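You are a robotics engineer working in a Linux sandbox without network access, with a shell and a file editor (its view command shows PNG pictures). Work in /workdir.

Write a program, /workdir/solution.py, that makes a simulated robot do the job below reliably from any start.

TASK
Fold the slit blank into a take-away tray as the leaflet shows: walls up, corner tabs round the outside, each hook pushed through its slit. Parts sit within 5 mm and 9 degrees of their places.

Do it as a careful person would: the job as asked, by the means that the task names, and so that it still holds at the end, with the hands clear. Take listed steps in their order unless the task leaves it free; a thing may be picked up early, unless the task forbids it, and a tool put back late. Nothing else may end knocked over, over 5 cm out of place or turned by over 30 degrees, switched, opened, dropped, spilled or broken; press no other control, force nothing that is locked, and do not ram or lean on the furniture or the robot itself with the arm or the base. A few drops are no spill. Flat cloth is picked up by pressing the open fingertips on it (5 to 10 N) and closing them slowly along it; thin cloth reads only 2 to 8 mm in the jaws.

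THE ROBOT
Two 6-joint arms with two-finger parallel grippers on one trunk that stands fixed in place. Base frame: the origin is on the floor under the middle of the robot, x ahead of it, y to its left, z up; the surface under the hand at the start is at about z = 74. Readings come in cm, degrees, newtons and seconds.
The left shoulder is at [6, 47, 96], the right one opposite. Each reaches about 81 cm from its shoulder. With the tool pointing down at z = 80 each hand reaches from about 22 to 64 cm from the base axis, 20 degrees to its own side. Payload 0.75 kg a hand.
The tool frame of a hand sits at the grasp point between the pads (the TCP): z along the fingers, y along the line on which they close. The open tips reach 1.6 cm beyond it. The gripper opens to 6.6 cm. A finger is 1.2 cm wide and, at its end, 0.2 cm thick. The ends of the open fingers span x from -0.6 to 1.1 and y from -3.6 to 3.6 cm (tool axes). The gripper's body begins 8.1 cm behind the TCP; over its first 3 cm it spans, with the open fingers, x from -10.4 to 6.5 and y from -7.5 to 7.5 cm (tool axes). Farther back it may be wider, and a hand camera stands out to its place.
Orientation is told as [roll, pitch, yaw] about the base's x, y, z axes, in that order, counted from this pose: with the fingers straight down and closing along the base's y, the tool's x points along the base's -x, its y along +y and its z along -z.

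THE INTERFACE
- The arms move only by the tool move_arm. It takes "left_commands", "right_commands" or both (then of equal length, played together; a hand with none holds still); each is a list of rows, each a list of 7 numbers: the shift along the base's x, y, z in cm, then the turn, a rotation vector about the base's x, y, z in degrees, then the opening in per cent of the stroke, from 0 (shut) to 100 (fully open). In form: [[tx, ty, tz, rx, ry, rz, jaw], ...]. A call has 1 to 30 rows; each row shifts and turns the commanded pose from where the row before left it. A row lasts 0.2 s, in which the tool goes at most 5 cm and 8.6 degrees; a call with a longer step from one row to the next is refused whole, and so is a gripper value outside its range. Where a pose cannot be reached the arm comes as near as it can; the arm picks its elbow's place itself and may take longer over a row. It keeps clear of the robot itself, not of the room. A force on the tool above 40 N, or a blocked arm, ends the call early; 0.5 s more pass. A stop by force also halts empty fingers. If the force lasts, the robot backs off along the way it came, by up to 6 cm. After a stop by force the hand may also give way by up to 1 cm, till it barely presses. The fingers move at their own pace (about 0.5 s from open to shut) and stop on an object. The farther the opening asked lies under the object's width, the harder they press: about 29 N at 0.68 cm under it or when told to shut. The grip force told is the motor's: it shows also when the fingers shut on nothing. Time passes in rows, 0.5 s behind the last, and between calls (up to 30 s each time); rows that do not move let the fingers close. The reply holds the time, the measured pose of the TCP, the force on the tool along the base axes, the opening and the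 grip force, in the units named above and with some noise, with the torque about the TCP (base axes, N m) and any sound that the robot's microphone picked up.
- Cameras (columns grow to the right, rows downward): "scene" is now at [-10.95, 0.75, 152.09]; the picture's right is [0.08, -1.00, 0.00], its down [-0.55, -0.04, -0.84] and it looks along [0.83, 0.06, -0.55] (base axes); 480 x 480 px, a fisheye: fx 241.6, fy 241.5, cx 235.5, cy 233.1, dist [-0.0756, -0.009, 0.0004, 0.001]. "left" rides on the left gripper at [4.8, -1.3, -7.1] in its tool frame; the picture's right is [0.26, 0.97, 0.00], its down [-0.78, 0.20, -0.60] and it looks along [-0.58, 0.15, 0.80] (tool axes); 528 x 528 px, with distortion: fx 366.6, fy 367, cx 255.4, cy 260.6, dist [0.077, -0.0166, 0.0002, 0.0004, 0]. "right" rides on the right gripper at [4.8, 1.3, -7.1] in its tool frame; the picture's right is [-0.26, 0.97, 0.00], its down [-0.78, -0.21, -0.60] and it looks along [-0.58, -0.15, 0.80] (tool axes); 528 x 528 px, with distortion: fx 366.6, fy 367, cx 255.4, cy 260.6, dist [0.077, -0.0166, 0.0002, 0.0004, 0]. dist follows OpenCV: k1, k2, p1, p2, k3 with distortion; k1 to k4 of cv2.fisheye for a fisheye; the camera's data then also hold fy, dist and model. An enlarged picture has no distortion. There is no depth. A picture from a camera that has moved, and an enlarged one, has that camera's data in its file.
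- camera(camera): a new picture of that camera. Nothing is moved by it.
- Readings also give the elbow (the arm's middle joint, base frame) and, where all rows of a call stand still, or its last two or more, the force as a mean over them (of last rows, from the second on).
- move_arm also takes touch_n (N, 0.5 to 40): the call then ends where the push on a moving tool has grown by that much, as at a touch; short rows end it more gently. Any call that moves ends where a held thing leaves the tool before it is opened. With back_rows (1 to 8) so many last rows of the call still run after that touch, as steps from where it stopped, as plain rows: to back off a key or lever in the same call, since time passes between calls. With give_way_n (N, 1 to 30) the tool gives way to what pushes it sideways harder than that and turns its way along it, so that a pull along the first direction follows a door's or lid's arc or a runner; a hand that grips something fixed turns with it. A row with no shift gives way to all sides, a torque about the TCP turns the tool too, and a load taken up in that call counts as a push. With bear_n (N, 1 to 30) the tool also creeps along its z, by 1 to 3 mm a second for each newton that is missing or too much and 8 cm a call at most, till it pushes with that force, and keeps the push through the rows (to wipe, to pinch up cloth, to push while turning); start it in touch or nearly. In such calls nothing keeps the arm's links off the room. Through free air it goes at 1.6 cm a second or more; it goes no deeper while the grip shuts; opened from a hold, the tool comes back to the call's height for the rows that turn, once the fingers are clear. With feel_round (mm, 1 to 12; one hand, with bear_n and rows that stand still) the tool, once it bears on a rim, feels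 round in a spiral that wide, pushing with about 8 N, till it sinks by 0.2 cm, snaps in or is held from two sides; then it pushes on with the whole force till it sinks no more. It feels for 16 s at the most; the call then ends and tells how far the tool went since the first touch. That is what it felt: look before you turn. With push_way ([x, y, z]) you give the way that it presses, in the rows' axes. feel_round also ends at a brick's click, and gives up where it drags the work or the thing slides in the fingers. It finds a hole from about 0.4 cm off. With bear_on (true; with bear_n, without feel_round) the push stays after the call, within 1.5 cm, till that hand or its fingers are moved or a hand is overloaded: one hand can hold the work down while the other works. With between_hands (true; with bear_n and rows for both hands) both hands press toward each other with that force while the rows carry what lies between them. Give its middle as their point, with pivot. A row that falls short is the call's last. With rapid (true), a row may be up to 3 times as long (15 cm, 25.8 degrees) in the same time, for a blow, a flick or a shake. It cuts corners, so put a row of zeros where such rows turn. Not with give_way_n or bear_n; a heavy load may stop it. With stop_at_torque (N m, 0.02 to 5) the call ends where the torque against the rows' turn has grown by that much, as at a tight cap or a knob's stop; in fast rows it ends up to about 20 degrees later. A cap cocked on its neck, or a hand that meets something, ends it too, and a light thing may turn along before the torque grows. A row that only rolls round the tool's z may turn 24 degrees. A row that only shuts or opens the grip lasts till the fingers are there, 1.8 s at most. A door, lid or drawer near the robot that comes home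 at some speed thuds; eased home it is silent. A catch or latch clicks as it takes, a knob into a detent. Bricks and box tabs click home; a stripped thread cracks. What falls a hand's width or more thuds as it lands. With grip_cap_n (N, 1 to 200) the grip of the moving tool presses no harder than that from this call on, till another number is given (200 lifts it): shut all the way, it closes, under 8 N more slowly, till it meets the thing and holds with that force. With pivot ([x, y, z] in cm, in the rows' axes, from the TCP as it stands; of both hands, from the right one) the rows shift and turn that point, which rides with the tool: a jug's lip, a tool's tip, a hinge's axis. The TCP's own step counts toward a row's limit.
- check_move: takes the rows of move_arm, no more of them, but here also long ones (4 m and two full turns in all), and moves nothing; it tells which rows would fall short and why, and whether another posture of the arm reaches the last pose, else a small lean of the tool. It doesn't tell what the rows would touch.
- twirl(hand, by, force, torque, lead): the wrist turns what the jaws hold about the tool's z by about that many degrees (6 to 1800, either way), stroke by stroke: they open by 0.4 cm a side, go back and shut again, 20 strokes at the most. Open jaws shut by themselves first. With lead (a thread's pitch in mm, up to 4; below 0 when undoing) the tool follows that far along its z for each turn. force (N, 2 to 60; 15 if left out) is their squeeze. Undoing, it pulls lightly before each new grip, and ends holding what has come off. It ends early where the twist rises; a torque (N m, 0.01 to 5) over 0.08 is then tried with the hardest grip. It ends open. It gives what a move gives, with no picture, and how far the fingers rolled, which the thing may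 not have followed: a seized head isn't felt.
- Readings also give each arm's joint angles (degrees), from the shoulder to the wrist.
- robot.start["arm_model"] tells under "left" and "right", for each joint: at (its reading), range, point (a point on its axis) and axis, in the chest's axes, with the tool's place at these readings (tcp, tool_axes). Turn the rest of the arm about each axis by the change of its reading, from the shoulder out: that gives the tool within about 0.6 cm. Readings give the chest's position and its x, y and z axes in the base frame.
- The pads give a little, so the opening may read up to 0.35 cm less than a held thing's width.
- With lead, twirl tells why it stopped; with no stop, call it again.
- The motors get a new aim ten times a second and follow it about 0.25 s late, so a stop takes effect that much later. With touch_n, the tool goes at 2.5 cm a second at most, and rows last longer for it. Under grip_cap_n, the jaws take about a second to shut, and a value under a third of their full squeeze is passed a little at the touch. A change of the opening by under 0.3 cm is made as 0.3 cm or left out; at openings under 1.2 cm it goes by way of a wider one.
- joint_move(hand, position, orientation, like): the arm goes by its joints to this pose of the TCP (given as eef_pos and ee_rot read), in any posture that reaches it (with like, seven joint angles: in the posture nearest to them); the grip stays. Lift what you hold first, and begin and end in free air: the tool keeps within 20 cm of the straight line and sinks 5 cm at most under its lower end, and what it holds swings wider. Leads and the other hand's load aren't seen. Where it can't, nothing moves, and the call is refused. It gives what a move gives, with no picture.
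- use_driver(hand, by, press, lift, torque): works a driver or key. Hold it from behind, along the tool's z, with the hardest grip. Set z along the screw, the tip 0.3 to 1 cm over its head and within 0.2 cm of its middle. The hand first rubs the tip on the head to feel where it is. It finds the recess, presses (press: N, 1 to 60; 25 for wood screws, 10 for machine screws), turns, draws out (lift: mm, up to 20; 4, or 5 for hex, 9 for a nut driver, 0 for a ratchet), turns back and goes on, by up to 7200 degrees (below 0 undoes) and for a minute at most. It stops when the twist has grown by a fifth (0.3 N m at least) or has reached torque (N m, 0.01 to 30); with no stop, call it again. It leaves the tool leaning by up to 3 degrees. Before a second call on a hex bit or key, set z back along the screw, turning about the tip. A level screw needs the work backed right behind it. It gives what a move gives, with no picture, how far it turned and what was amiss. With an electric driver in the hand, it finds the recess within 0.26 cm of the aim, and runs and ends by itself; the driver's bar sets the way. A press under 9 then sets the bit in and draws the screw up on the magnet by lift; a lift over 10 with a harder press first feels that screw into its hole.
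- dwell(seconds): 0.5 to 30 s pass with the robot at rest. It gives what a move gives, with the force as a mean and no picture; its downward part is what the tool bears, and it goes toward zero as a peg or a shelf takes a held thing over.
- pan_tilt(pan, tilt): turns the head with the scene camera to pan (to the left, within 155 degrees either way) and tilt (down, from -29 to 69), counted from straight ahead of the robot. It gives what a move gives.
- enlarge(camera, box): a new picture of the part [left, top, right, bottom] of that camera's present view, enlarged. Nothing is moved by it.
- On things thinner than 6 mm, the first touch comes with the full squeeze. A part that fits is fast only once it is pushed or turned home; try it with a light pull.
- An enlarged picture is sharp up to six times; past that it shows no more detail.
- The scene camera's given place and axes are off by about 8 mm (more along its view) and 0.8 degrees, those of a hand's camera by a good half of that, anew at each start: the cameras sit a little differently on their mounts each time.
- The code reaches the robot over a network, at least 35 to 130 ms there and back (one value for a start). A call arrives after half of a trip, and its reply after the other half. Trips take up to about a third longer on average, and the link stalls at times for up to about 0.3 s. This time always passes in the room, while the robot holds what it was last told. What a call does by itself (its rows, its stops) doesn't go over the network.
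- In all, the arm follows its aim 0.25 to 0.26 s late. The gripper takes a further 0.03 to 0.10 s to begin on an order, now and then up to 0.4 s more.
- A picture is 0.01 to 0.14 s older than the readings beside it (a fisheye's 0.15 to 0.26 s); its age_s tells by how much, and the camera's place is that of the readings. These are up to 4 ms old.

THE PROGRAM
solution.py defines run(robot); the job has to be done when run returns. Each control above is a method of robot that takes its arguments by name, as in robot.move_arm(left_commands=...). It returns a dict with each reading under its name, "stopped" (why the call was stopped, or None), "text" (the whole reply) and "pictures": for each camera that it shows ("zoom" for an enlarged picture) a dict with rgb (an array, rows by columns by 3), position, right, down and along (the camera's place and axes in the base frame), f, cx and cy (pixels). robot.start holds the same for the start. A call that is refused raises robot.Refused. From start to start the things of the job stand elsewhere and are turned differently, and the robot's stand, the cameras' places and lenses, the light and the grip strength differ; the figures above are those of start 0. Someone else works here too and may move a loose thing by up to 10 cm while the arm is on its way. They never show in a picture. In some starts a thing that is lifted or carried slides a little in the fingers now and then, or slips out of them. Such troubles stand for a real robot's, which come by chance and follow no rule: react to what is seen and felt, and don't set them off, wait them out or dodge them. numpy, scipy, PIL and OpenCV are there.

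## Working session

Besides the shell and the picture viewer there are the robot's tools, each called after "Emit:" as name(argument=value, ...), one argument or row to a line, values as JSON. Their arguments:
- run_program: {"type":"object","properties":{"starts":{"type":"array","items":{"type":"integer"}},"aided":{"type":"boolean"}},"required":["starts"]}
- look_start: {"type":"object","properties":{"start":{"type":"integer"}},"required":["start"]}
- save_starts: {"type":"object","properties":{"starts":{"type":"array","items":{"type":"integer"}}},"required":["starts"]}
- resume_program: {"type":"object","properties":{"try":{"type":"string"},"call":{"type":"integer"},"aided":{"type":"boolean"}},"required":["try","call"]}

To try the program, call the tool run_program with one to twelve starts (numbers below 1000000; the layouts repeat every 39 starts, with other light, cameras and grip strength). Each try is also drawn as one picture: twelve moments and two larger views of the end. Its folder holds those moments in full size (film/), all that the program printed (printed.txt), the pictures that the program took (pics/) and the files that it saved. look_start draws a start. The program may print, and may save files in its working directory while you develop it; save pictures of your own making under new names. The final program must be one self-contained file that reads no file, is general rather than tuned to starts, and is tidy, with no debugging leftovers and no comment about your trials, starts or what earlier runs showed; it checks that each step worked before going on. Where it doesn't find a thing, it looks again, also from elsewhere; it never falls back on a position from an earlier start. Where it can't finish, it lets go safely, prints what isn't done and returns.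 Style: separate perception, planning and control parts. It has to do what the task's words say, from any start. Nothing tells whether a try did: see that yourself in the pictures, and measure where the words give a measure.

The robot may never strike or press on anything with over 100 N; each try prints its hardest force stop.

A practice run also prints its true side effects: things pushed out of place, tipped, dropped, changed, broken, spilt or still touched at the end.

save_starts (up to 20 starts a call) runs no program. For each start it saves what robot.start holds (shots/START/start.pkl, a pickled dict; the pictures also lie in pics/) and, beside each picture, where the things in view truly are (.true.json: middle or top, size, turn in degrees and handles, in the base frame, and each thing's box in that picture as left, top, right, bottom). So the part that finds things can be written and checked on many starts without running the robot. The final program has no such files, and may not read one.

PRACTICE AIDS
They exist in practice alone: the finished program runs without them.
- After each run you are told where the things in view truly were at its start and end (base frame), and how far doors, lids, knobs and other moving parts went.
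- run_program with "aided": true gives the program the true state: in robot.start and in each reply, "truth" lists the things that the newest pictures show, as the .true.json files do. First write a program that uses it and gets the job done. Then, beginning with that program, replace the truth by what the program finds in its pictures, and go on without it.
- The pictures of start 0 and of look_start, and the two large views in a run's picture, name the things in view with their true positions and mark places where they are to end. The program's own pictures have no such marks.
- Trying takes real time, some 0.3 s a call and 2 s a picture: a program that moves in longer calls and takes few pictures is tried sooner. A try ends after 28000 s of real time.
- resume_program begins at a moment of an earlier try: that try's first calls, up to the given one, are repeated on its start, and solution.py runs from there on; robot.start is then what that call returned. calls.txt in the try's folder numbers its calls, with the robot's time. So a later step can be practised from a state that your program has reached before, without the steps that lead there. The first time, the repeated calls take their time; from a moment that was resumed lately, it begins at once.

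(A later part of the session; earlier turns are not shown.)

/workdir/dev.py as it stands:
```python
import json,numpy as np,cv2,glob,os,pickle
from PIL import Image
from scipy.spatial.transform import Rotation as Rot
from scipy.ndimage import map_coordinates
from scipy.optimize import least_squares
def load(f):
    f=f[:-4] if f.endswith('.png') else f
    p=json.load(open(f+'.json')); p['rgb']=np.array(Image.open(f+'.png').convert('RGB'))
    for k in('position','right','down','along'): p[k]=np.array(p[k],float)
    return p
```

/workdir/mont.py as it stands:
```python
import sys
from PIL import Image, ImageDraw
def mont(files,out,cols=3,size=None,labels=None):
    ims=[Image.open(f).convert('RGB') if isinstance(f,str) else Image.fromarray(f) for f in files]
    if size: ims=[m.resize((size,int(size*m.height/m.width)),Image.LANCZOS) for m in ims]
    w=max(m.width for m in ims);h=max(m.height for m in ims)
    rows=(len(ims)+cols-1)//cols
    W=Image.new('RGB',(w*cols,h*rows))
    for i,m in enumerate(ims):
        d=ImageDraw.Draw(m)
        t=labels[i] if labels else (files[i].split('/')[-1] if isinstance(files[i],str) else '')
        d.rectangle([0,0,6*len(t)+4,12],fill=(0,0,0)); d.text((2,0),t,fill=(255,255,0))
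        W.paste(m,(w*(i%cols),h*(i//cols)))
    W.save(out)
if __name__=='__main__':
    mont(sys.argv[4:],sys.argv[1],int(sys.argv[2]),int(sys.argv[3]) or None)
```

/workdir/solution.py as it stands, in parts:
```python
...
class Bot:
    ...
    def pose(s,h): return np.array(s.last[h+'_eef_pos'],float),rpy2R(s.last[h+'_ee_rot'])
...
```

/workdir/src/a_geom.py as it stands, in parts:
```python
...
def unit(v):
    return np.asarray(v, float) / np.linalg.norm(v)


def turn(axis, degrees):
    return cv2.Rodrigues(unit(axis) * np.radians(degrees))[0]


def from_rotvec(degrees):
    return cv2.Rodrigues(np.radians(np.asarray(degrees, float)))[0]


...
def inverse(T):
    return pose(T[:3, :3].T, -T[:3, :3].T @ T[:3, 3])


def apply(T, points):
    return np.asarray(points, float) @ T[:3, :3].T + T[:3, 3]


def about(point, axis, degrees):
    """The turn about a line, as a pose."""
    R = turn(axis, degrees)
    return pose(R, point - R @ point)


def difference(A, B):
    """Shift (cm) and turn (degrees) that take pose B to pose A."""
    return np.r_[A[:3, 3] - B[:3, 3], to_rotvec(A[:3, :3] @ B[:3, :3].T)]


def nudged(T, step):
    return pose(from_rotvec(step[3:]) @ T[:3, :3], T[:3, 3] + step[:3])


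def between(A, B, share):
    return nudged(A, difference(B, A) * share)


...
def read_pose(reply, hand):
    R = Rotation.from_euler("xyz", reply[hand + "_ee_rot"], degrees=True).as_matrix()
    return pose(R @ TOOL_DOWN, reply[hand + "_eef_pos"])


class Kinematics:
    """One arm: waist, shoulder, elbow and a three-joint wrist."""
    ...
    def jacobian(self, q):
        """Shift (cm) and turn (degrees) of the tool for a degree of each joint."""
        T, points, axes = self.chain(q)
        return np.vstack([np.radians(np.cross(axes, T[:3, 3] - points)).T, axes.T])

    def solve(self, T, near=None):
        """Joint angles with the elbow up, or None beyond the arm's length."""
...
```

```bash
cd /workdir; cat > src/b_blank.py <<'E'


# ---------------------------------------------------------------- the blank
# Its own frame: x along the long side, y along the short side, z up from the table.

CARD = 0.16
END_CREASE, SIDE_CREASE, TAB_CREASE, HOOK_CREASE = 15.05, 10.9, 15.31, 18.51
WALL, HOOK_LENGTH, HOOK_MIDDLE = 3.79, 1.1, 12.9
SLIT = (16.05, 18.09, 7.33, 8.02)
CORNERS = ((1, 1), (1, -1), (-1, 1), (-1, -1))


class Panel:
    """A flat piece of the blank, hinged to its parent; rings keep the card on their left."""

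    def __init__(self, parent, crease, outward, rings, cut):
        self.parent, self.outward = parent, vec(*outward, 0)
        self.crease = vec(*crease, CARD / 2)
        self.axis = np.cross(self.outward, UP)
        self.rings = [np.array(ring, float) for ring in rings]
        self.cut = [(np.array(a, float), np.array(b, float)) for line in cut for a, b in zip(line, line[1:])]


def build_panels():
    def mirrored(line, sx, sy):
        line = [(sx * x, sy * y) for x, y in line]
        return line if sx * sy > 0 else line[::-1]

    e, s, t, h = END_CREASE, SIDE_CREASE, TAB_CREASE, HOOK_CREASE
    end_top, side_top = e + WALL, s + WALL
    end = [(e, -10.8), (end_top - 0.38, -10.8), (end_top, -10.42),
           (end_top, 10.42), (end_top - 0.38, 10.8), (e, 10.8)]
    x0, x1, y0, y1 = SLIT
    slit = [(x0, y0), (x0, y1), (x1, y1), (x1, y0), (x0, y0)]
    slits = [slit, mirrored(slit, 1, -1)]
    notch = [(1.27 * np.cos(a), side_top - 1.27 * np.sin(a)) for a in np.linspace(0, np.pi, 7)]
    rim = [(t, side_top)] + notch + [(-t, side_top)]
    tab_low = [(t, 11.18), (17.77, 11.42), (h, 12.06)]
    tab_high = [(h, 13.7), (17.77, 14.46), (t, 14.58)]
    hook = [(h, 12.06), (h + HOOK_LENGTH, 12.49), (h + HOOK_LENGTH, 13.3), (h, 13.7)]

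    panels = {"base": Panel(None, (0, 0), (1, 0), [[(e, -s), (e, s), (-e, s), (-e, -s)]], [])}
    for k in (1, -1):
        lines = [mirrored(line, k, 1) for line in [end] + slits]
        panels["end", k] = Panel("base", (k * e, 0), (k, 0), lines, lines)
    for k in (1, -1):
        panels["side", k] = Panel("base", (0, k * s), (0, k), [mirrored([(e, s)] + rim + [(-e, s)], 1, k)],
                                  [mirrored(rim, 1, k)])
    for sx, sy in CORNERS:
        panels["tab", sx, sy] = Panel(("side", sy), (sx * t, sy * HOOK_MIDDLE), (sx, 0),
                                      [mirrored(tab_low + tab_high, sx, sy)],
                                      [mirrored(tab_low, sx, sy), mirrored(tab_high, sx, sy)])
    for sx, sy in CORNERS:
        line = mirrored(hook, sx, sy)
        panels["hook", sx, sy] = Panel(("tab", sx, sy), (sx * h, sy * HOOK_MIDDLE), (sx, 0), [line], [line])
    return panels


PANELS = build_panels()
FLAPS = [name for name in PANELS if name != "base"]


def fold(angles):
    """Where each panel has got to from the flat, for these crease angles (in the order of FLAPS)."""
    frames = {"base": np.eye(4)}
    for name, angle in zip(FLAPS, angles):
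        panel = PANELS[name]
        frames[name] = frames[panel.parent] @ about(panel.crease, panel.axis, angle)
    return frames
E
cat > src/c_cam.py <<'E'


# ---------------------------------------------------------------- perception: pictures

class Picture:
    def __init__(self, data):
        self.rgb = np.asarray(data["rgb"])
        self.size = self.rgb.shape[0]
        u, _, v = np.linalg.svd(np.column_stack([data["right"], data["down"], data["along"]]))
        self.pose = pose(u @ v, data["position"])
        self.focal = vec(data["f"], data.get("fy", data["f"]))
        self.centre = vec(data["cx"], data["cy"])
        self.model, self.dist = data.get("model"), data.get("dist")
        smooth = cv2.GaussianBlur(self.rgb.astype(np.float32), (0, 0), 0.7)
        self.grey = smooth.mean(axis=2)
        self.brown = (smooth[..., 0] - smooth[..., 2]) / (smooth.sum(axis=2) + 40)

    def pixels(self, X):
        """Pixels of points given in the camera's frame; points outside its cone land far off."""
        depth = np.maximum(X[:, 2], 1e-3)
        x = X[:, :2] / depth[:, None]
        r = np.linalg.norm(x, axis=1) + 1e-9
        d = self.dist
        if self.model == "fisheye":
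            a = np.arctan(r)
            x = x * (a * (1 + d[0] * a**2 + d[1] * a**4 + d[2] * a**6 + d[3] * a**8) / r)[:, None]
        elif self.model is not None:
            a, b, r2 = x[:, 0], x[:, 1], np.minimum(r, 1.5)**2
            k = 1 + d[0] * r2 + d[1] * r2**2 + d[4] * r2**3
            x = np.c_[a * k + 2 * d[2] * a * b + d[3] * (r2 + 2 * a * a),
                      b * k + d[2] * (r2 + 2 * b * b) + 2 * d[3] * a * b]
        return np.clip(x * self.focal + self.centre, -1e4, 1e4)

    def inside(self, uv, border=4):
        return ((uv > border) & (uv < self.size - 1 - border)).all(axis=-1)


def sample(image, uv):
    return map_coordinates(image, [uv[..., 1], uv[..., 0]], order=1, mode="nearest")


def best_step(score, offsets):
    """Sub-pixel place and height of each row's highest value."""
    k = np.clip(score.argmax(axis=1), 1, score.shape[1] - 2)
    rows = np.arange(len(k))
    a, b, c = score[rows, k - 1], score[rows, k], score[rows, k + 1]
    shift = np.clip(0.5 * (a - c) / np.minimum(a - 2 * b + c, -1e-9), -1, 1)
    return offsets[k] + shift * (offsets[1] - offsets[0]), b


def steps_along(image, uv, normal, reach):
    """How much the image falls along each normal, at every half pixel within reach."""
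    offsets = np.arange(-np.ceil(reach) - 1, np.ceil(reach) + 1.01, 0.5)
    profile = sample(image, uv[:, None] + offsets[None, :, None] * normal[:, None])
    return profile[:, :-4] - profile[:, 4:], offsets[2:-2]


def finger_outline(opening):
    """Points and tangents of both fingertips' outline as the hand's camera sees it (tool frame)."""
    points, tangents = [], []
    for side in (1, -1):
        y = opening / 2 - 0.025
        outer = vec(TIP[0] + TIP_HALF_WIDTH, side * (y + TIP_THICKNESS), TIP[2])
        near = vec(TIP[0] + TIP_HALF_WIDTH, side * y, TIP[2])
        far = vec(TIP[0] - TIP_HALF_WIDTH, side * y, TIP[2])
        for a, b, shares in ((outer + 2.5 * vec(0.2, side * 0.433, -1), outer, np.linspace(0.04, 0.96, 16)),
                             (near, far, np.linspace(0.12, 0.88, 10)),
                             (far, far + 3 * vec(-0.35, side * 0.094, -1), np.linspace(0.04, 0.96, 16))):
            points.append(a + shares[:, None] * (b - a))
            tangents.append(np.tile(unit(b - a) * side, (len(shares), 1)))
    return np.vstack(points), np.vstack(tangents)


def find_camera_mount(picture, mount, opening):
    """The hand camera's true place on the tool, from the outline of its open fingers; None if unseen."""
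    points, tangents = finger_outline(opening)

    def seen(step, at=points):
        return picture.pixels(apply(inverse(nudged(mount, step)), at))

    def normals(step):
        along = seen(step, points + 0.01 * tangents) - seen(step)
        return np.c_[-along[:, 1], along[:, 0]] / np.linalg.norm(along, axis=1)[:, None]

    dark = np.minimum(cv2.GaussianBlur(picture.grey, (0, 0), 2), 90)
    normal = normals(np.zeros(6))

    def contrast(step):
        uv = seen(step)
        return (sample(dark, uv + 4 * normal) - sample(dark, uv - 4 * normal)).mean()

    R = mount[:3, :3]
    across = np.arange(-1.6, 1.61, 0.12)
    step = max((np.r_[R @ vec(x, y, z), 0, 0, 0] for z in np.arange(-1.5, 1.51, 0.5) for x in across for y in across),
               key=contrast)
    prior = np.diag(1 / vec(0.5, 0.5, 0.5, 0.3, 0.3, 0.3)**2) * 0.25
    for reach in (12, 8, 5, 3, 3):
        uv, normal = seen(step), normals(step)
        offset, height = best_step(*steps_along(-picture.grey, uv, normal, reach))
        J = np.column_stack([((seen(step + 0.01 * e) - uv) * normal).sum(axis=1) / 0.01 for e in np.eye(6)])
        change = np.zeros(6)
        for _ in range(5):
            weight = (height > 10) / (1 + ((offset - J @ change) / (reach / 5))**2)
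            change = np.linalg.solve((J.T * weight) @ J + prior, (J.T * weight) @ offset - prior @ step)
        step = step + change
    matched = ((height > 10) & (np.abs(offset) < 1)).reshape(2, -1).mean(axis=1)
    return nudged(mount, step) if matched.min() > 0.7 else None
E
cat > src/d_fit.py <<'E'


# ---------------------------------------------------------------- perception: the blank's edges

class Outline:
    """Points on the blank's cut edges, and which of them a camera can see."""

    def __init__(self):
        points, normals, owner, weight = [], [], [], []
        for index, panel in enumerate(PANELS.values()):
            for a, b in panel.cut:
                length = np.linalg.norm(b - a)
                count = int(max(3, length / (0.16 if length < 3.5 else 0.4)))
                margin = min(0.25, 0.13 / length)
                for share in np.linspace(margin, 1 - margin, count):
                    points.append([*(a + share * (b - a)), CARD / 2])
                    normals.append([(b - a)[1] / length, -(b - a)[0] / length, 0])
                    owner.append(index)
        self.points, self.normals, self.owner = np.array(points), np.array(normals), np.array(owner)

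    def placed(self, frames, points, owner):
        T = np.array(list(frames.values()))[owner]
        return np.einsum("nij,nj->ni", T[:, :3, :3], points) + T[:, :3, 3]

    def turned(self, frames, vectors, owner):
        return np.einsum("nij,nj->ni", np.array(list(frames.values()))[owner, :3, :3], vectors)

    @staticmethod
    def first_hit(frames, eye, targets, skip):
        """For rays from the eye through the targets: the nearest panel hit, and at what share of the way."""
        nearest, which = np.full(len(targets), np.inf), np.full(len(targets), -1)
        for index, (name, panel) in enumerate(PANELS.items()):
            back = inverse(frames[name])
            start = apply(back, eye)
            ray = apply(back, targets) - start
            share = (CARD / 2 - start[2]) / np.where(np.abs(ray[:, 2]) < 1e-9, 1e-9, ray[:, 2])
            spot = start[:2] + share[:, None] * ray[:, :2]
            crossings = np.zeros(len(targets), int)
            for ring in panel.rings:
                a, b = ring[:, None], np.roll(ring, -1, axis=0)[:, None]
                spans = (a[..., 1] > spot[:, 1]) != (b[..., 1] > spot[:, 1])
                rise = np.where(spans, b[..., 1] - a[..., 1], 1)
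                crossings += (spans & (spot[:, 0] < a[..., 0] + (spot[:, 1] - a[..., 1]) / rise
                                       * (b[..., 0] - a[..., 0]))).sum(axis=0)
            hit = (crossings % 2 == 1) & (share > 0) & (share < nearest) & (skip != index)
            nearest[hit], which[hit] = share[hit], index
        return nearest, which


OUTLINE = Outline()
E
cat > build.sh <<'E'
#!/bin/bash
# usage: build.sh experiment.py
cat src/[a-z]_*.py > lib.py
cat lib.py "$@" > solution.py
E
chmod +x build.sh
cat > exp_data.py <<'E'
import pickle
def run(robot):
    rng=np.random.default_rng(1)
    st=robot.start;log=[];pics=[]
    K={h:Kinematics(st,h) for h in HANDS};cmd={h:read_pose(st,h) for h in HANDS}
    tr={t['name'][16:]:t for t in st['truth']}
    def go(h,T,v=3.,w=8.):
        d=difference(T,cmd[h]);n=int(max(1,np.ceil(np.linalg.norm(d[:3])/v),np.ceil(np.linalg.norm(d[3:])/w)))
        r=robot.move_arm(**{h+'_commands':[[*map(float,d/n),100]]*n})
        if 'reach' in r['text'] or r['stopped']: print(r['text'])
        log.append((h,cmd[h],T,n,{k:v for k,v in r.items() if k!='pictures'}));cmd[h]=T;return r
    c=np.array(tr['']['centre'])
    for h,s in(('right',-1),('left',1)):
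        o='left' if h=='right' else 'right'
        go(o,pose(TOOL_DOWN,(30,-s*35,98)))
        k=0
        while k<14:
            corner=c+vec(rng.choice([-11,11]),s*16,0)
            R=turn(UP,-s*rng.uniform(-30,120))@TOOL_DOWN
            R=from_rotvec([rng.uniform(-30,30),rng.uniform(-30,30),0])@R
            T=pose(R,corner+vec(*rng.uniform(-2,2,2),rng.uniform(4.5,8))-R@TIP)
            path=[K[h].solve(between(cmd[h],T,a)) for a in np.linspace(0,1,12)]
            if any(K[h].margin(q)<5 or q[4]<15 for q in path) or T[0,3]-T[0,2]*12<24: continue
            k+=1
            go(h,T)
            r=robot.dwell(seconds=.5);log.append((h,T,T,0,{k:v for k,v in r.items() if k!='pictures'}))
            p=robot.camera(camera=h)['pictures'][h];pics.append((h,p,r[h+'_joint angles'],read_pose(r,h)))
            for j in range(4):
                go(h,nudged(T,np.r_[rng.normal(0,.5,3),rng.normal(0,1,3)]),v=rng.choice([.2,1]))
            if k%3==0:
                r=robot.dwell(seconds=.5);p=robot.camera(camera=h)['pictures'][h];pics.append((h,p,r[h+'_joint angles'],read_pose(r,h)))
    pickle.dump((st,log,pics),open('data.pkl','wb'))
E
./build.sh exp_data.py; cat > t2.py <<'E'
import pickle,time
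from lib import *
t=time.time()
for s in range(39):
    d=pickle.load(open(f'shots/{s}/start.pkl','rb'))
    for h in HANDS:
        p=Picture(d['pictures'][h]);m=inverse(read_pose(d,h))@p.pose
        M=find_camera_mount(p,m,6.6)
        if M is None or s<2: print(s,h,None if M is None else difference(M,m).round(2))
print(time.time()-t)
E
python3 t2.py
```

```text
0 left [-0.41 -0.23  0.99 -0.13  0.14 -0.25]
0 right [-0.37  0.11  0.78  0.06  0.41  0.17]
1 left [-0.23 -0.01  0.36  0.13 -0.03  0.28]
1 right [-0.31  0.11 -0.25 -0.2   0.32  0.05]
37.886314868927
```

Emit:
run_program(
  starts=[11,18],
  aided=true,
)

```text
start 11: the program ran to its end; ended at 261 s after 214 calls; force stops 0; side effects: none; picture: runs/009_start11/film.png
truly, at the start (base frame, cm): slit tray blank middle [38.3, -2.1, 74.1], turned -88.0 degrees; slit tray blank left end wall middle [37.8, 14.8, 74.1], turned to 0.0 degrees (shut 90.0, open 0.0); slit tray blank front left corner tab middle [24.9, 14.3, 74.1], turned to 0.0 degrees (shut 90.0, open 0.0); slit tray blank front side wall middle [25.6, -2.5, 74.1], turned to 0.0 degrees (shut 90.0, open 0.0); slit tray blank back left corner tab middle [50.7, 15.1, 74.1], turned to 0.0 degrees (shut 90.0, open 0.0); slit tray blank back left hook middle [50.7, 17.3, 74.1], turned to 0.0 degrees (shut 90.0, open 0.0); slit tray blank front right corner tab middle [25.9, -19.3, 74.1], turned to 0.0 degrees (shut 90.0, open 0.0); slit tray blank back side wall middle [51.1, -1.7, 74.1], turned to 0.0 degrees (shut 90.0, open 0.0); slit tray blank front right hook middle [26.0, -21.5, 74.1], turned to 0.0 degrees (shut 90.0, open 0.0); slit tray blank right end wall middle [38.8, -19.1, 74.1], turned to 0.0 degrees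 (shut 90.0, open 0.0); slit tray blank back right corner tab middle [51.8, -18.5, 74.1], turned to 0.0 degrees (shut 90.0, open 0.0); slit tray blank back right hook middle [51.8, -20.7, 74.1], turned to 0.0 degrees (shut 90.0, open 0.0); tray leaflet middle [66.1, -13.9, 87.3], turned -110.0 degrees
truly, at the end (base frame, cm): slit tray blank middle [38.3, -2.1, 74.1], turned -88.0 degrees; slit tray blank back side wall middle [51.1, -1.7, 74.1], turned to 0.0 degrees (shut 90.0, open 0.0); tray leaflet middle [67.0, -14.7, 87.3], turned -107.0 degrees; slit tray blank back left corner tab middle [50.7, 15.1, 74.1], turned to 0.0 degrees (shut 90.0, open 0.0); slit tray blank front right corner tab middle [25.9, -19.3, 74.1], turned to 0.0 degrees (shut 90.0, open 0.0); slit tray blank right end wall middle [38.8, -19.1, 74.1], turned to 0.0 degrees (shut 90.0, open 0.0); slit tray blank left end wall middle [37.8, 14.8, 74.1], turned to 0.0 degrees (shut 90.0, open 0.0); slit tray blank back right hook middle [51.8, -20.7, 74.1], turned to 0.0 degrees (shut 90.0, open 0.0); slit tray blank front side wall middle [25.6, -2.5, 74.1], turned to 0.0 degrees (shut 90.0, open 0.0); slit tray blank front left corner tab middle [24.9, 14.3, 74.1], turned to 0.0 degrees (shut 90.0, open 0.0)
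truly, parts that move: slit tray blank left end wall turns from 90 (shut) to 0 (open) degrees: 0 at the start, 0 to 0 on the way, 0 at the end; slit tray blank front left corner tab turns from 90 (shut) to 0 (open) degrees: 0 at the start, 0 to 0 on the way, 0 at the end; slit tray blank front side wall turns from 90 (shut) to 0 (open) degrees: 0 at the start, 0 to 0 on the way, 0 at the end; slit tray blank back left corner tab turns from 90 (shut) to 0 (open) degrees: 0 at the start, 0 to 0 on the way, 0 at the end; slit tray blank back left hook turns from 90 (shut) to 0 (open) degrees: 0 at the start, 0 to 0 on the way, 0 at the end; slit tray blank front right corner tab turns from 90 (shut) to 0 (open) degrees: 0 at the start, 0 to 0 on the way, 0 at the end; slit tray blank back side wall turns from 90 (shut) to 0 (open) degrees: 0 at the start, 0 to 0 on the way, 0 at the end; slit tray blank front right hook turns from 90 (shut) to 0 (open) degrees: 0 at the start, 0 to 0 on the way, 0 at the end

start 18: the program ran to its end; ended at 246 s after 214 calls; force stops 0; side effects: none; picture: runs/009_start18/film.png
truly, at the start (base frame, cm): slit tray blank middle [37.3, 1.6, 74.1], turned -82.0 degrees; slit tray blank left end wall middle [34.9, 18.4, 74.1], turned to 0.0 degrees (shut 90.0, open 0.0); slit tray blank back left hook middle [47.4, 22.2, 74.1], turned to 0.0 degrees (shut 90.0, open 0.0); slit tray blank back left corner tab middle [47.7, 20.1, 74.1], turned to 0.0 degrees (shut 90.0, open 0.0); slit tray blank right end wall middle [39.6, -15.2, 74.1], turned to 0.0 degrees (shut 90.0, open 0.0); slit tray blank front right corner tab middle [26.8, -16.9, 74.1], turned to 0.0 degrees (shut 90.0, open 0.0); slit tray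 blank front right hook middle [27.2, -19.0, 74.1], turned to 0.0 degrees (shut 90.0, open 0.0); slit tray blank back side wall middle [49.9, 3.4, 74.1], turned to 0.0 degrees (shut 90.0, open 0.0); slit tray blank front side wall middle [24.6, -0.2, 74.1], turned to 0.0 degrees (shut 90.0, open 0.0); slit tray blank back right corner tab middle [52.4, -13.3, 74.1], turned to 0.0 degrees (shut 90.0, open 0.0); slit tray blank back right hook middle [52.7, -15.4, 74.1], turned to 0.0 degrees (shut 90.0, open 0.0); tray leaflet middle [66.2, -5.2, 87.3], turned -84.0 degrees
truly, at the end (base frame, cm): slit tray blank middle [37.3, 1.6, 74.1], turned -82.0 degrees; tray leaflet middle [66.2, -5.2, 87.3], turned -84.0 degrees; slit tray blank back side wall middle [49.9, 3.4, 74.1], turned to 0.0 degrees (shut 90.0, open 0.0); slit tray blank front right corner tab middle [26.8, -16.9, 74.1], turned to 0.0 degrees (shut 90.0, open 0.0); slit tray blank left end wall middle [34.9, 18.4, 74.1], turned to 0.0 degrees (shut 90.0, open 0.0); slit tray blank back right corner tab middle [52.4, -13.3, 74.1], turned to 0.0 degrees (shut 90.0, open 0.0); slit tray blank right end wall middle [39.6, -15.2, 74.1], turned to 0.0 degrees (shut 90.0, open 0.0); slit tray blank front side wall middle [24.6, -0.2, 74.1], turned to 0.0 degrees (shut 90.0, open 0.0)
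truly, parts that move: slit tray blank left end wall turns from 90 (shut) to 0 (open) degrees: 0 at the start, 0 to 0 on the way, 0 at the end; slit tray blank back left hook turns from 90 (shut) to 0 (open) degrees: 0 at the start, 0 to 0 on the way, 0 at the end; slit tray blank back left corner tab turns from 90 (shut) to 0 (open) degrees: 0 at the start, 0 to 0 on the way, 0 at the end; slit tray blank right end wall turns from 90 (shut) to 0 (open) degrees: 0 at the start, 0 to 0 on the way, 0 at the end; slit tray blank front right corner tab turns from 90 (shut) to 0 (open) degrees: 0 at the start, 0 to 0 on the way, 0 at the end; slit tray blank front right hook turns from 90 (shut) to 0 (open) degrees: 0 at the start, 0 to 0 on the way, 0 at the end; slit tray blank back side wall turns from 90 (shut) to 0 (open) degrees: 0 at the start, 0 to 0 on the way, 0 at the end; slit tray blank front side wall turns from 90 (shut) to 0 (open) degrees: 0 at the start, 0 to 0 on the way, 0 at the end
```

```bash
cd /workdir; ls runs/009_start11; cat > t3.py <<'E'
import pickle,sys
from lib import *
import matplotlib; matplotlib.use('Agg'); import matplotlib.pyplot as plt
fig,ax=plt.subplots(4,6,figsize=(20,12))
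for a,s in enumerate((11,18)):
    st,log,pics=pickle.load(open(f'runs/009_start{s}/data.pkl','rb'))
    for b,h in enumerate(HANDS):
        K=Kinematics(st,h);D=[];E=[];N=[]
        for hh,A,B,n,r in log:
            if hh!=h or n==0: continue
            q=np.delete(r[h+'_joint angles'],2);qm=K.solve(read_pose(r,h),q)
            qa,qb=K.solve(between(A,B,.7),q),K.solve(B,q)
            D.append((qb-qa)/.3);E.append(qb-qm)
        D=np.array(D);E=np.array(E)
        for j in range(6):
            ax[a*2+b,j].scatter(np.arcsinh(D[:,j]),E[:,j],c=np.arange(len(D)),s=14);ax[a*2+b,j].grid();ax[a*2+b,j].set_title(f'{s} {h} {j}')
plt.tight_layout();plt.savefig('m0.png',dpi=80)
E
python3 t3.py
```

```text
calls.txt
data.pkl
film
film.png
pics
printed.txt
solution.pyTraceback (most recent call last):
  File "/workdir/t3.py", line 3, in <module>
    import matplotlib; matplotlib.use('Agg'); import matplotlib.pyplot as plt
    ^^^^^^^^^^^^^^^^^
ModuleNotFoundError: No module named 'matplotlib'
```

```bash
cd /workdir; cat >> dev.py <<'E'
def plot(series,w=320,h=240,title='',line=False):
    """series: list of (x,y)"""
    im=np.full((h,w,3),255,np.uint8)
    X=np.concatenate([np.asarray(s[0],float) for s in series]);Y=np.concatenate([np.asarray(s[1],float) for s in series])
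    x0,x1,y0,y1=X.min(),X.max()+1e-9,Y.min(),Y.max()+1e-9
    f=lambda x,y:(int(35+(x-x0)/(x1-x0)*(w-42)),int(h-18-(y-y0)/(y1-y0)*(h-36)))
    if y0<0<y1: cv2.line(im,f(x0,0),f(x1,0),(190,190,190))
    if x0<0<x1: cv2.line(im,f(0,y0),f(0,y1),(190,190,190))
    for (x,y),c in zip(series,[(0,0,220),(220,0,0),(0,150,0),(200,140,0),(150,0,150),(0,150,150)]*3):
        P=[f(a,b) for a,b in zip(x,y)]
        for p in P: cv2.circle(im,p,2,c,-1)
        if line: cv2.polylines(im,[np.array(P)],False,c)
    T=lambda t,p:cv2.putText(im,t,p,0,.36,(0,0,0))
    T(f'{y1:.2f}',(0,24));T(f'{y0:.2f}',(0,h-18));T(f'{x0:.1f}',(30,h-4));T(f'{x1:.1f}',(w-40,h-4));T(title,(60,12))
    return im
E
cat > t3.py <<'E'
from dev import *
from lib import *
from mont import mont
ims=[]
for a,s in enumerate((11,18)):
    st,log,pics=pickle.load(open(f'runs/009_start{s}/data.pkl','rb'))
    for b,h in enumerate(HANDS):
        K=Kinematics(st,h);D=[];E=[];N=[]
        for hh,A,B,n,r in log:
            if hh!=h or n==0: continue
            q=np.delete(r[h+'_joint angles'],2);qm=K.solve(read_pose(r,h),q)
            qa,qb=K.solve(between(A,B,.7),q),K.solve(B,q)
            D.append((qb-qa)/.3);E.append(qb-qm)
        D=np.array(D);E=np.array(E)
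        for j in range(6):
            ims.append(plot([(np.arcsinh(D[k:k+24,j]),E[k:k+24,j]) for k in(0,24,48)],title=f'{s} {h} {j}',w=290,h=220))
mont(ims,'m0.png',6)
E
python3 t3.py
```

```text
(no output)
```

View /workdir/m0.png

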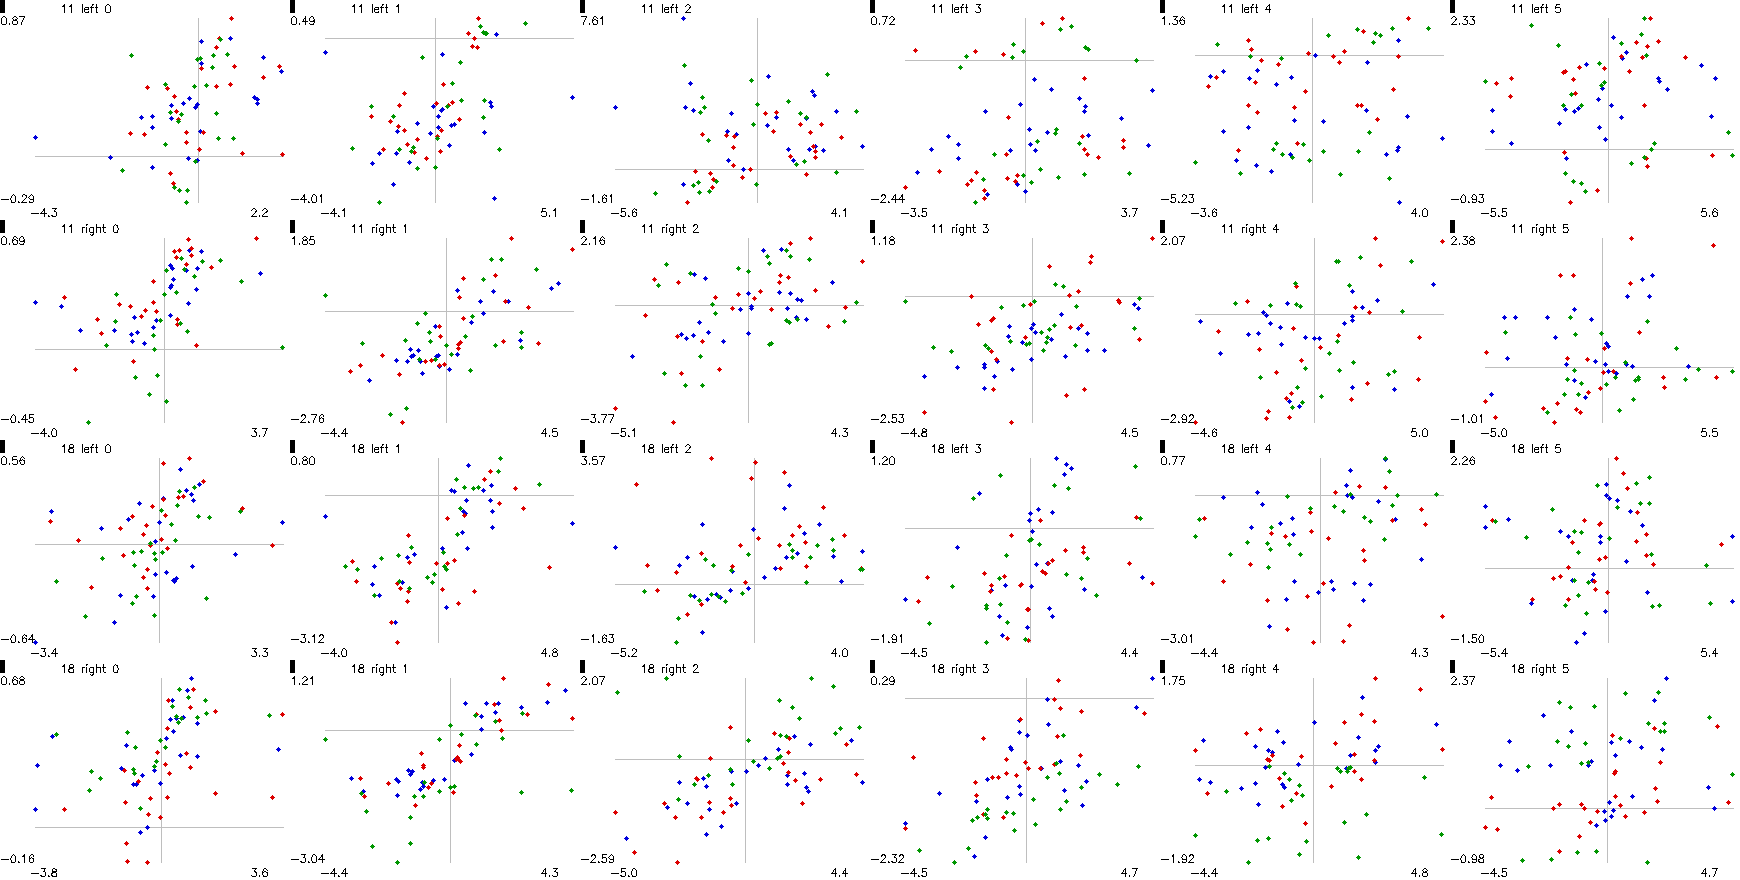

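```bash
cd /workdir; cat > t4.py <<'E'
from dev import *
from lib import *
np.set_printoptions(precision=2,suppress=True,linewidth=200,sign=' ',floatmode='fixed')
st,log,pics=pickle.load(open(f'runs/009_start18/data.pkl','rb'))
h='right';K=Kinematics(st,h);k=0
for hh,A,B,n,r in log:
    if hh!=h: continue
    q=np.delete(r[h+'_joint angles'],2);qm=K.solve(read_pose(r,h),q)
    J=K.jacobian(qm);J[:3]*=.01*180/np.pi
    tau=-J.T@np.r_[r[h+'_wrist_force'],r[h+'_torque']]
    print('%2d'%n,difference(B,A)[:3],'err',difference(read_pose(r,h),B),'dq',K.solve(B,q)-qm,'tau',tau)
    k+=1
    if k>26:break
E
python3 t4.py
```

```text
 9 [ 21.41 -10.37  -9.52] err [-0.34 -0.07  0.19  0.77  0.79  0.07] dq [ 0.28  0.64 -0.47 -1.35 -0.27  0.78] tau [ 0.16  0.42 -0.81 -0.13 -0.94 -0.06]
 0 [ 0.00  0.00  0.00] err [-0.33 -0.06  0.14  0.77  0.79  0.07] dq [ 0.28  0.59 -0.48 -1.34 -0.21  0.76] tau [-0.18  0.71 -1.10 -0.25 -1.29 -0.05]
 1 [ 0.00 -0.14  0.65] err [-0.11 -0.16 -1.22 -0.05  1.56  0.34] dq [ 0.43 -0.95 -0.41 -1.15  0.29  1.07] tau [-0.20 -0.07  3.85  0.25  2.76 -0.04]
 3 [-0.09 -0.07 -0.54] err [-0.37 -0.09 -0.12  0.49  0.62  0.42] dq [ 0.20  0.61 -1.09 -0.95  0.38  0.78] tau [ 0.29 -1.65 -4.05 -0.20 -2.38  0.05]
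 2 [ 1.11  0.53  0.22] err [-0.43 -0.34 -0.21  0.46  1.26  0.29] dq [ 0.50  0.62 -1.10 -1.46 -0.04  1.21] tau [ 1.25 -0.65 -3.12 -0.08 -2.39 -0.06]
 2 [-0.97 -0.94 -0.67] err [-0.17 -0.02 -1.14 -0.16  1.44  0.69] dq [ 0.23 -0.92 -0.35 -0.99  0.26  1.20] tau [-1.10 -0.11  3.82  0.12  2.80  0.03]
 3 [ 0.79  3.37  2.28] err [-0.12 -0.46 -1.68 -0.76  2.28  0.07] dq [ 0.62 -1.36 -0.30 -1.17 -0.46  1.21] tau [-0.54 -2.10  0.06 -0.05  0.63  0.04]
 0 [ 0.00  0.00  0.00] err [-0.19 -0.35 -1.67 -0.69  2.33  0.41] dq [ 0.56 -1.32 -0.35 -1.42 -0.40  1.58] tau [-0.33 -2.17  0.20  0.03  0.77  0.05]
 3 [-0.06 -0.22  0.39] err [-0.01 -0.11 -1.28 -0.12  2.03  0.56] dq [ 0.58 -1.31  0.27 -1.97 -0.37  1.96] tau [-0.71  0.58  4.20  0.03  2.68 -0.06]
 3 [ 0.39 -0.10 -0.39] err [-0.31 -0.15 -0.51  0.12  1.19  0.76] dq [ 0.37  0.03 -0.67 -1.52 -0.05  1.68] tau [-0.11 -1.32 -3.30 -0.14 -1.80  0.06]
 1 [-0.21  0.27 -0.13] err [ 0.02 -0.17 -1.05 -0.13  2.05  0.60] dq [ 0.68 -1.20  0.58 -2.24 -0.79  2.37] tau [-0.17 -0.08  3.35  0.14  2.25 -0.02]
 5 [-0.84  0.21 -0.20] err [-0.03 -0.19 -1.33 -0.25  1.56  0.43] dq [ 0.49 -1.12 -0.29 -1.30  0.20  1.39] tau [-0.07 -0.87  2.45  0.26  2.16  0.08]
 7 [-0.31 -2.77 -1.25] err [-0.13 -0.40 -0.10  0.11  0.21 -0.32] dq [ 0.41  0.93 -1.99 -0.13  0.82  0.38] tau [-1.38 -1.55 -3.93  0.18 -3.50  0.03]
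 0 [ 0.00  0.00  0.00] err [-0.14 -0.36 -0.09  0.19  0.33 -0.24] dq [ 0.40  0.78 -1.72 -0.25  0.61  0.38] tau [-1.36 -2.06 -4.44  0.33 -3.74 -0.02]
 4 [ 0.23 -0.52  0.33] err [-0.08 -0.09 -1.43 -0.14  1.53 -0.22] dq [ 0.19 -1.19 -0.69 -0.37  0.38  0.11] tau [ 1.62  1.04  4.80  0.08  4.55  0.03]
 8 [ 1.04  0.02 -0.96] err [-0.22 -0.03 -0.01  0.49  0.71 -0.55] dq [ 0.20  0.53 -1.20 -0.72  0.29 -0.31] tau [-0.95 -2.56 -4.51  0.25 -3.78  0.00]
 9 [-1.45  0.77  0.42] err [ 0.02 -0.12 -1.42  0.09  1.34 -0.34] dq [ 0.32 -1.14 -0.79 -0.53  0.67  0.22] tau [ 1.82  1.82  5.28 -0.21  4.79  0.01]
 1 [-0.30 -0.26 -0.36] err [-0.08 -0.18 -0.24  0.47  0.65 -0.71] dq [ 0.40  0.32 -1.25 -0.69  0.56 -0.15] tau [-1.30 -2.00 -3.90  0.03 -3.17  0.02]
 8 [ 1.37  1.25  1.82] err [-0.16  0.14 -1.39  0.48  2.31  0.10] dq [ 0.35 -1.42  0.48 -1.77 -0.33  0.68] tau [-2.36  0.86  4.58 -0.08  4.62 -0.00]
 0 [ 0.00  0.00  0.00] err [-0.14  0.10 -1.40  0.33  2.18  0.11] dq [ 0.33 -1.37  0.31 -1.57 -0.22  0.61] tau [-1.73  1.75  5.16  0.29  4.72  0.02]
 8 [-0.53  0.91  1.01] err [-0.14 -0.14 -0.12  0.80  1.28  0.41] dq [ 0.47  0.41 -0.56 -1.40  0.07  0.86] tau [ 2.25 -1.96 -4.37 -0.27 -3.95 -0.02]
 2 [ 0.52 -1.55 -0.08] err [-0.12  0.08 -1.45 -0.09  2.21  0.25] dq [ 0.27 -1.51  0.38 -1.25 -0.36  0.77] tau [-2.32  1.05  4.68  0.11  4.59  0.01]
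 2 [-0.11  0.35 -1.00] err [-0.06 -0.12 -0.82  0.38  1.78  0.48] dq [ 0.49 -0.55 -0.13 -1.36  0.03  1.10] tau [-0.90  1.12  3.03  0.22  2.60  0.01]
 2 [-0.05  0.31 -0.08] err [-0.18 -0.10 -1.22 -0.46  2.08  0.38] dq [ 0.26 -1.15  0.04 -0.90 -0.43  0.96] tau [-1.60  0.68  3.43  0.19  3.27  0.00]
10 [-0.91 -2.75 -1.07] err [-0.03 -0.19 -1.37 -0.66  1.11 -0.26] dq [ 0.08 -1.10 -0.59  0.29  0.49  0.00] tau [ 1.79  0.72  4.45 -0.13  3.73  0.05]
 0 [ 0.00  0.00  0.00] err [-0.06 -0.14 -1.36 -0.45  1.16 -0.31] dq [ 0.09 -1.04 -0.74  0.07  0.59  0.04] tau [ 1.83  0.03  4.10  0.01  3.75  0.02]
 5 [ 0.43 -0.02 -0.89] err [-0.30 -0.10 -0.29 -0.15  0.37 -0.59] dq [ 0.00  0.63 -1.68 -0.01  0.86 -0.22] tau [-1.66 -1.53 -3.74  0.45 -2.63  0.04]
```

```bash
cd /workdir; cat > t4.py <<'E'
from dev import *
from lib import *
from mont import mont
np.set_printoptions(precision=2,suppress=True,linewidth=200,sign=' ',floatmode='fixed')
ims=[]
for s in(11,18):
  st,log,pics=pickle.load(open(f'runs/009_start{s}/data.pkl','rb'))
  for h in HANDS:
    K=Kinematics(st,h);L=[l for l in log if l[0]==h and l[3]>0]
    QM=np.array([K.solve(read_pose(r,h),np.delete(r[h+'_joint angles'],2)) for *_,r in L])
    def sim(x):
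        off=lambda T:pose(T[:3,:3]@from_rotvec(x[3:6]),T[:3,3]+x[:3])
        q=K.solve(read_pose(st,h));out=[];C=[]
        for (_,A,B,n,r),qm in zip(L,QM):
            for a in np.linspace(0,1,4 if n>5 else 2)[1:]:
                qc=K.solve(off(between(A,B,a)),qm)
                q=np.clip(q,qc-x[6:12],qc+x[6:12])
            out.append(q-qm);C.append(qc-qm);q=qm.copy()
        return np.array(out),np.array(C)
    x=least_squares(lambda x:np.r_[sim(x)[0].ravel(),x[:6]*.1],np.r_[np.zeros(6),.2,1,.7,.3,.3,.3],loss='soft_l1',f_scale=.3,diff_step=1e-3,x_scale=1.,max_nfev=15).x
    E,C=sim(x);print(s,h,st[h+'_ee_rot'],x,E.std(0))
    for j in range(6): ims.append(plot([(np.arange(len(E)),C[:,j]),(np.arange(len(E)),E[:,j])],line=True,w=310,h=230,title=f'{s} {h} {j}'))
mont(ims,'m0.png',6)
E
python3 t4.py
```

```text
11 left [0.7, 0.5, -0.3] [ 0.09 -0.09  1.03  1.05 -0.81 -0.01  0.15  2.55  0.41  0.20  0.22  0.23] [ 0.10  1.05  0.52  0.18  0.38  0.21]
11 right [-0.5, 0.5, 0.3] [ 0.03 -0.01  0.23 -0.84 -0.53  0.25  0.18  1.11  0.51  0.24  0.38  0.17] [ 0.15  0.46  0.41  0.23  0.30  0.23]
18 left [0.5, 0.7, -0.2] [-0.04 -0.15  1.02  0.60 -0.76  0.20  0.14  2.33  0.49  0.22  0.26  0.25] [ 0.10  0.91  0.44  0.22  0.29  0.25]
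18 right [-0.8, 0.5, 0.2] [-0.01 -0.03  0.69 -0.93 -0.76 -0.00  0.12  2.03  0.44  0.33  0.26  0.17] [ 0.08  0.84  0.37  0.20  0.30  0.23]
```

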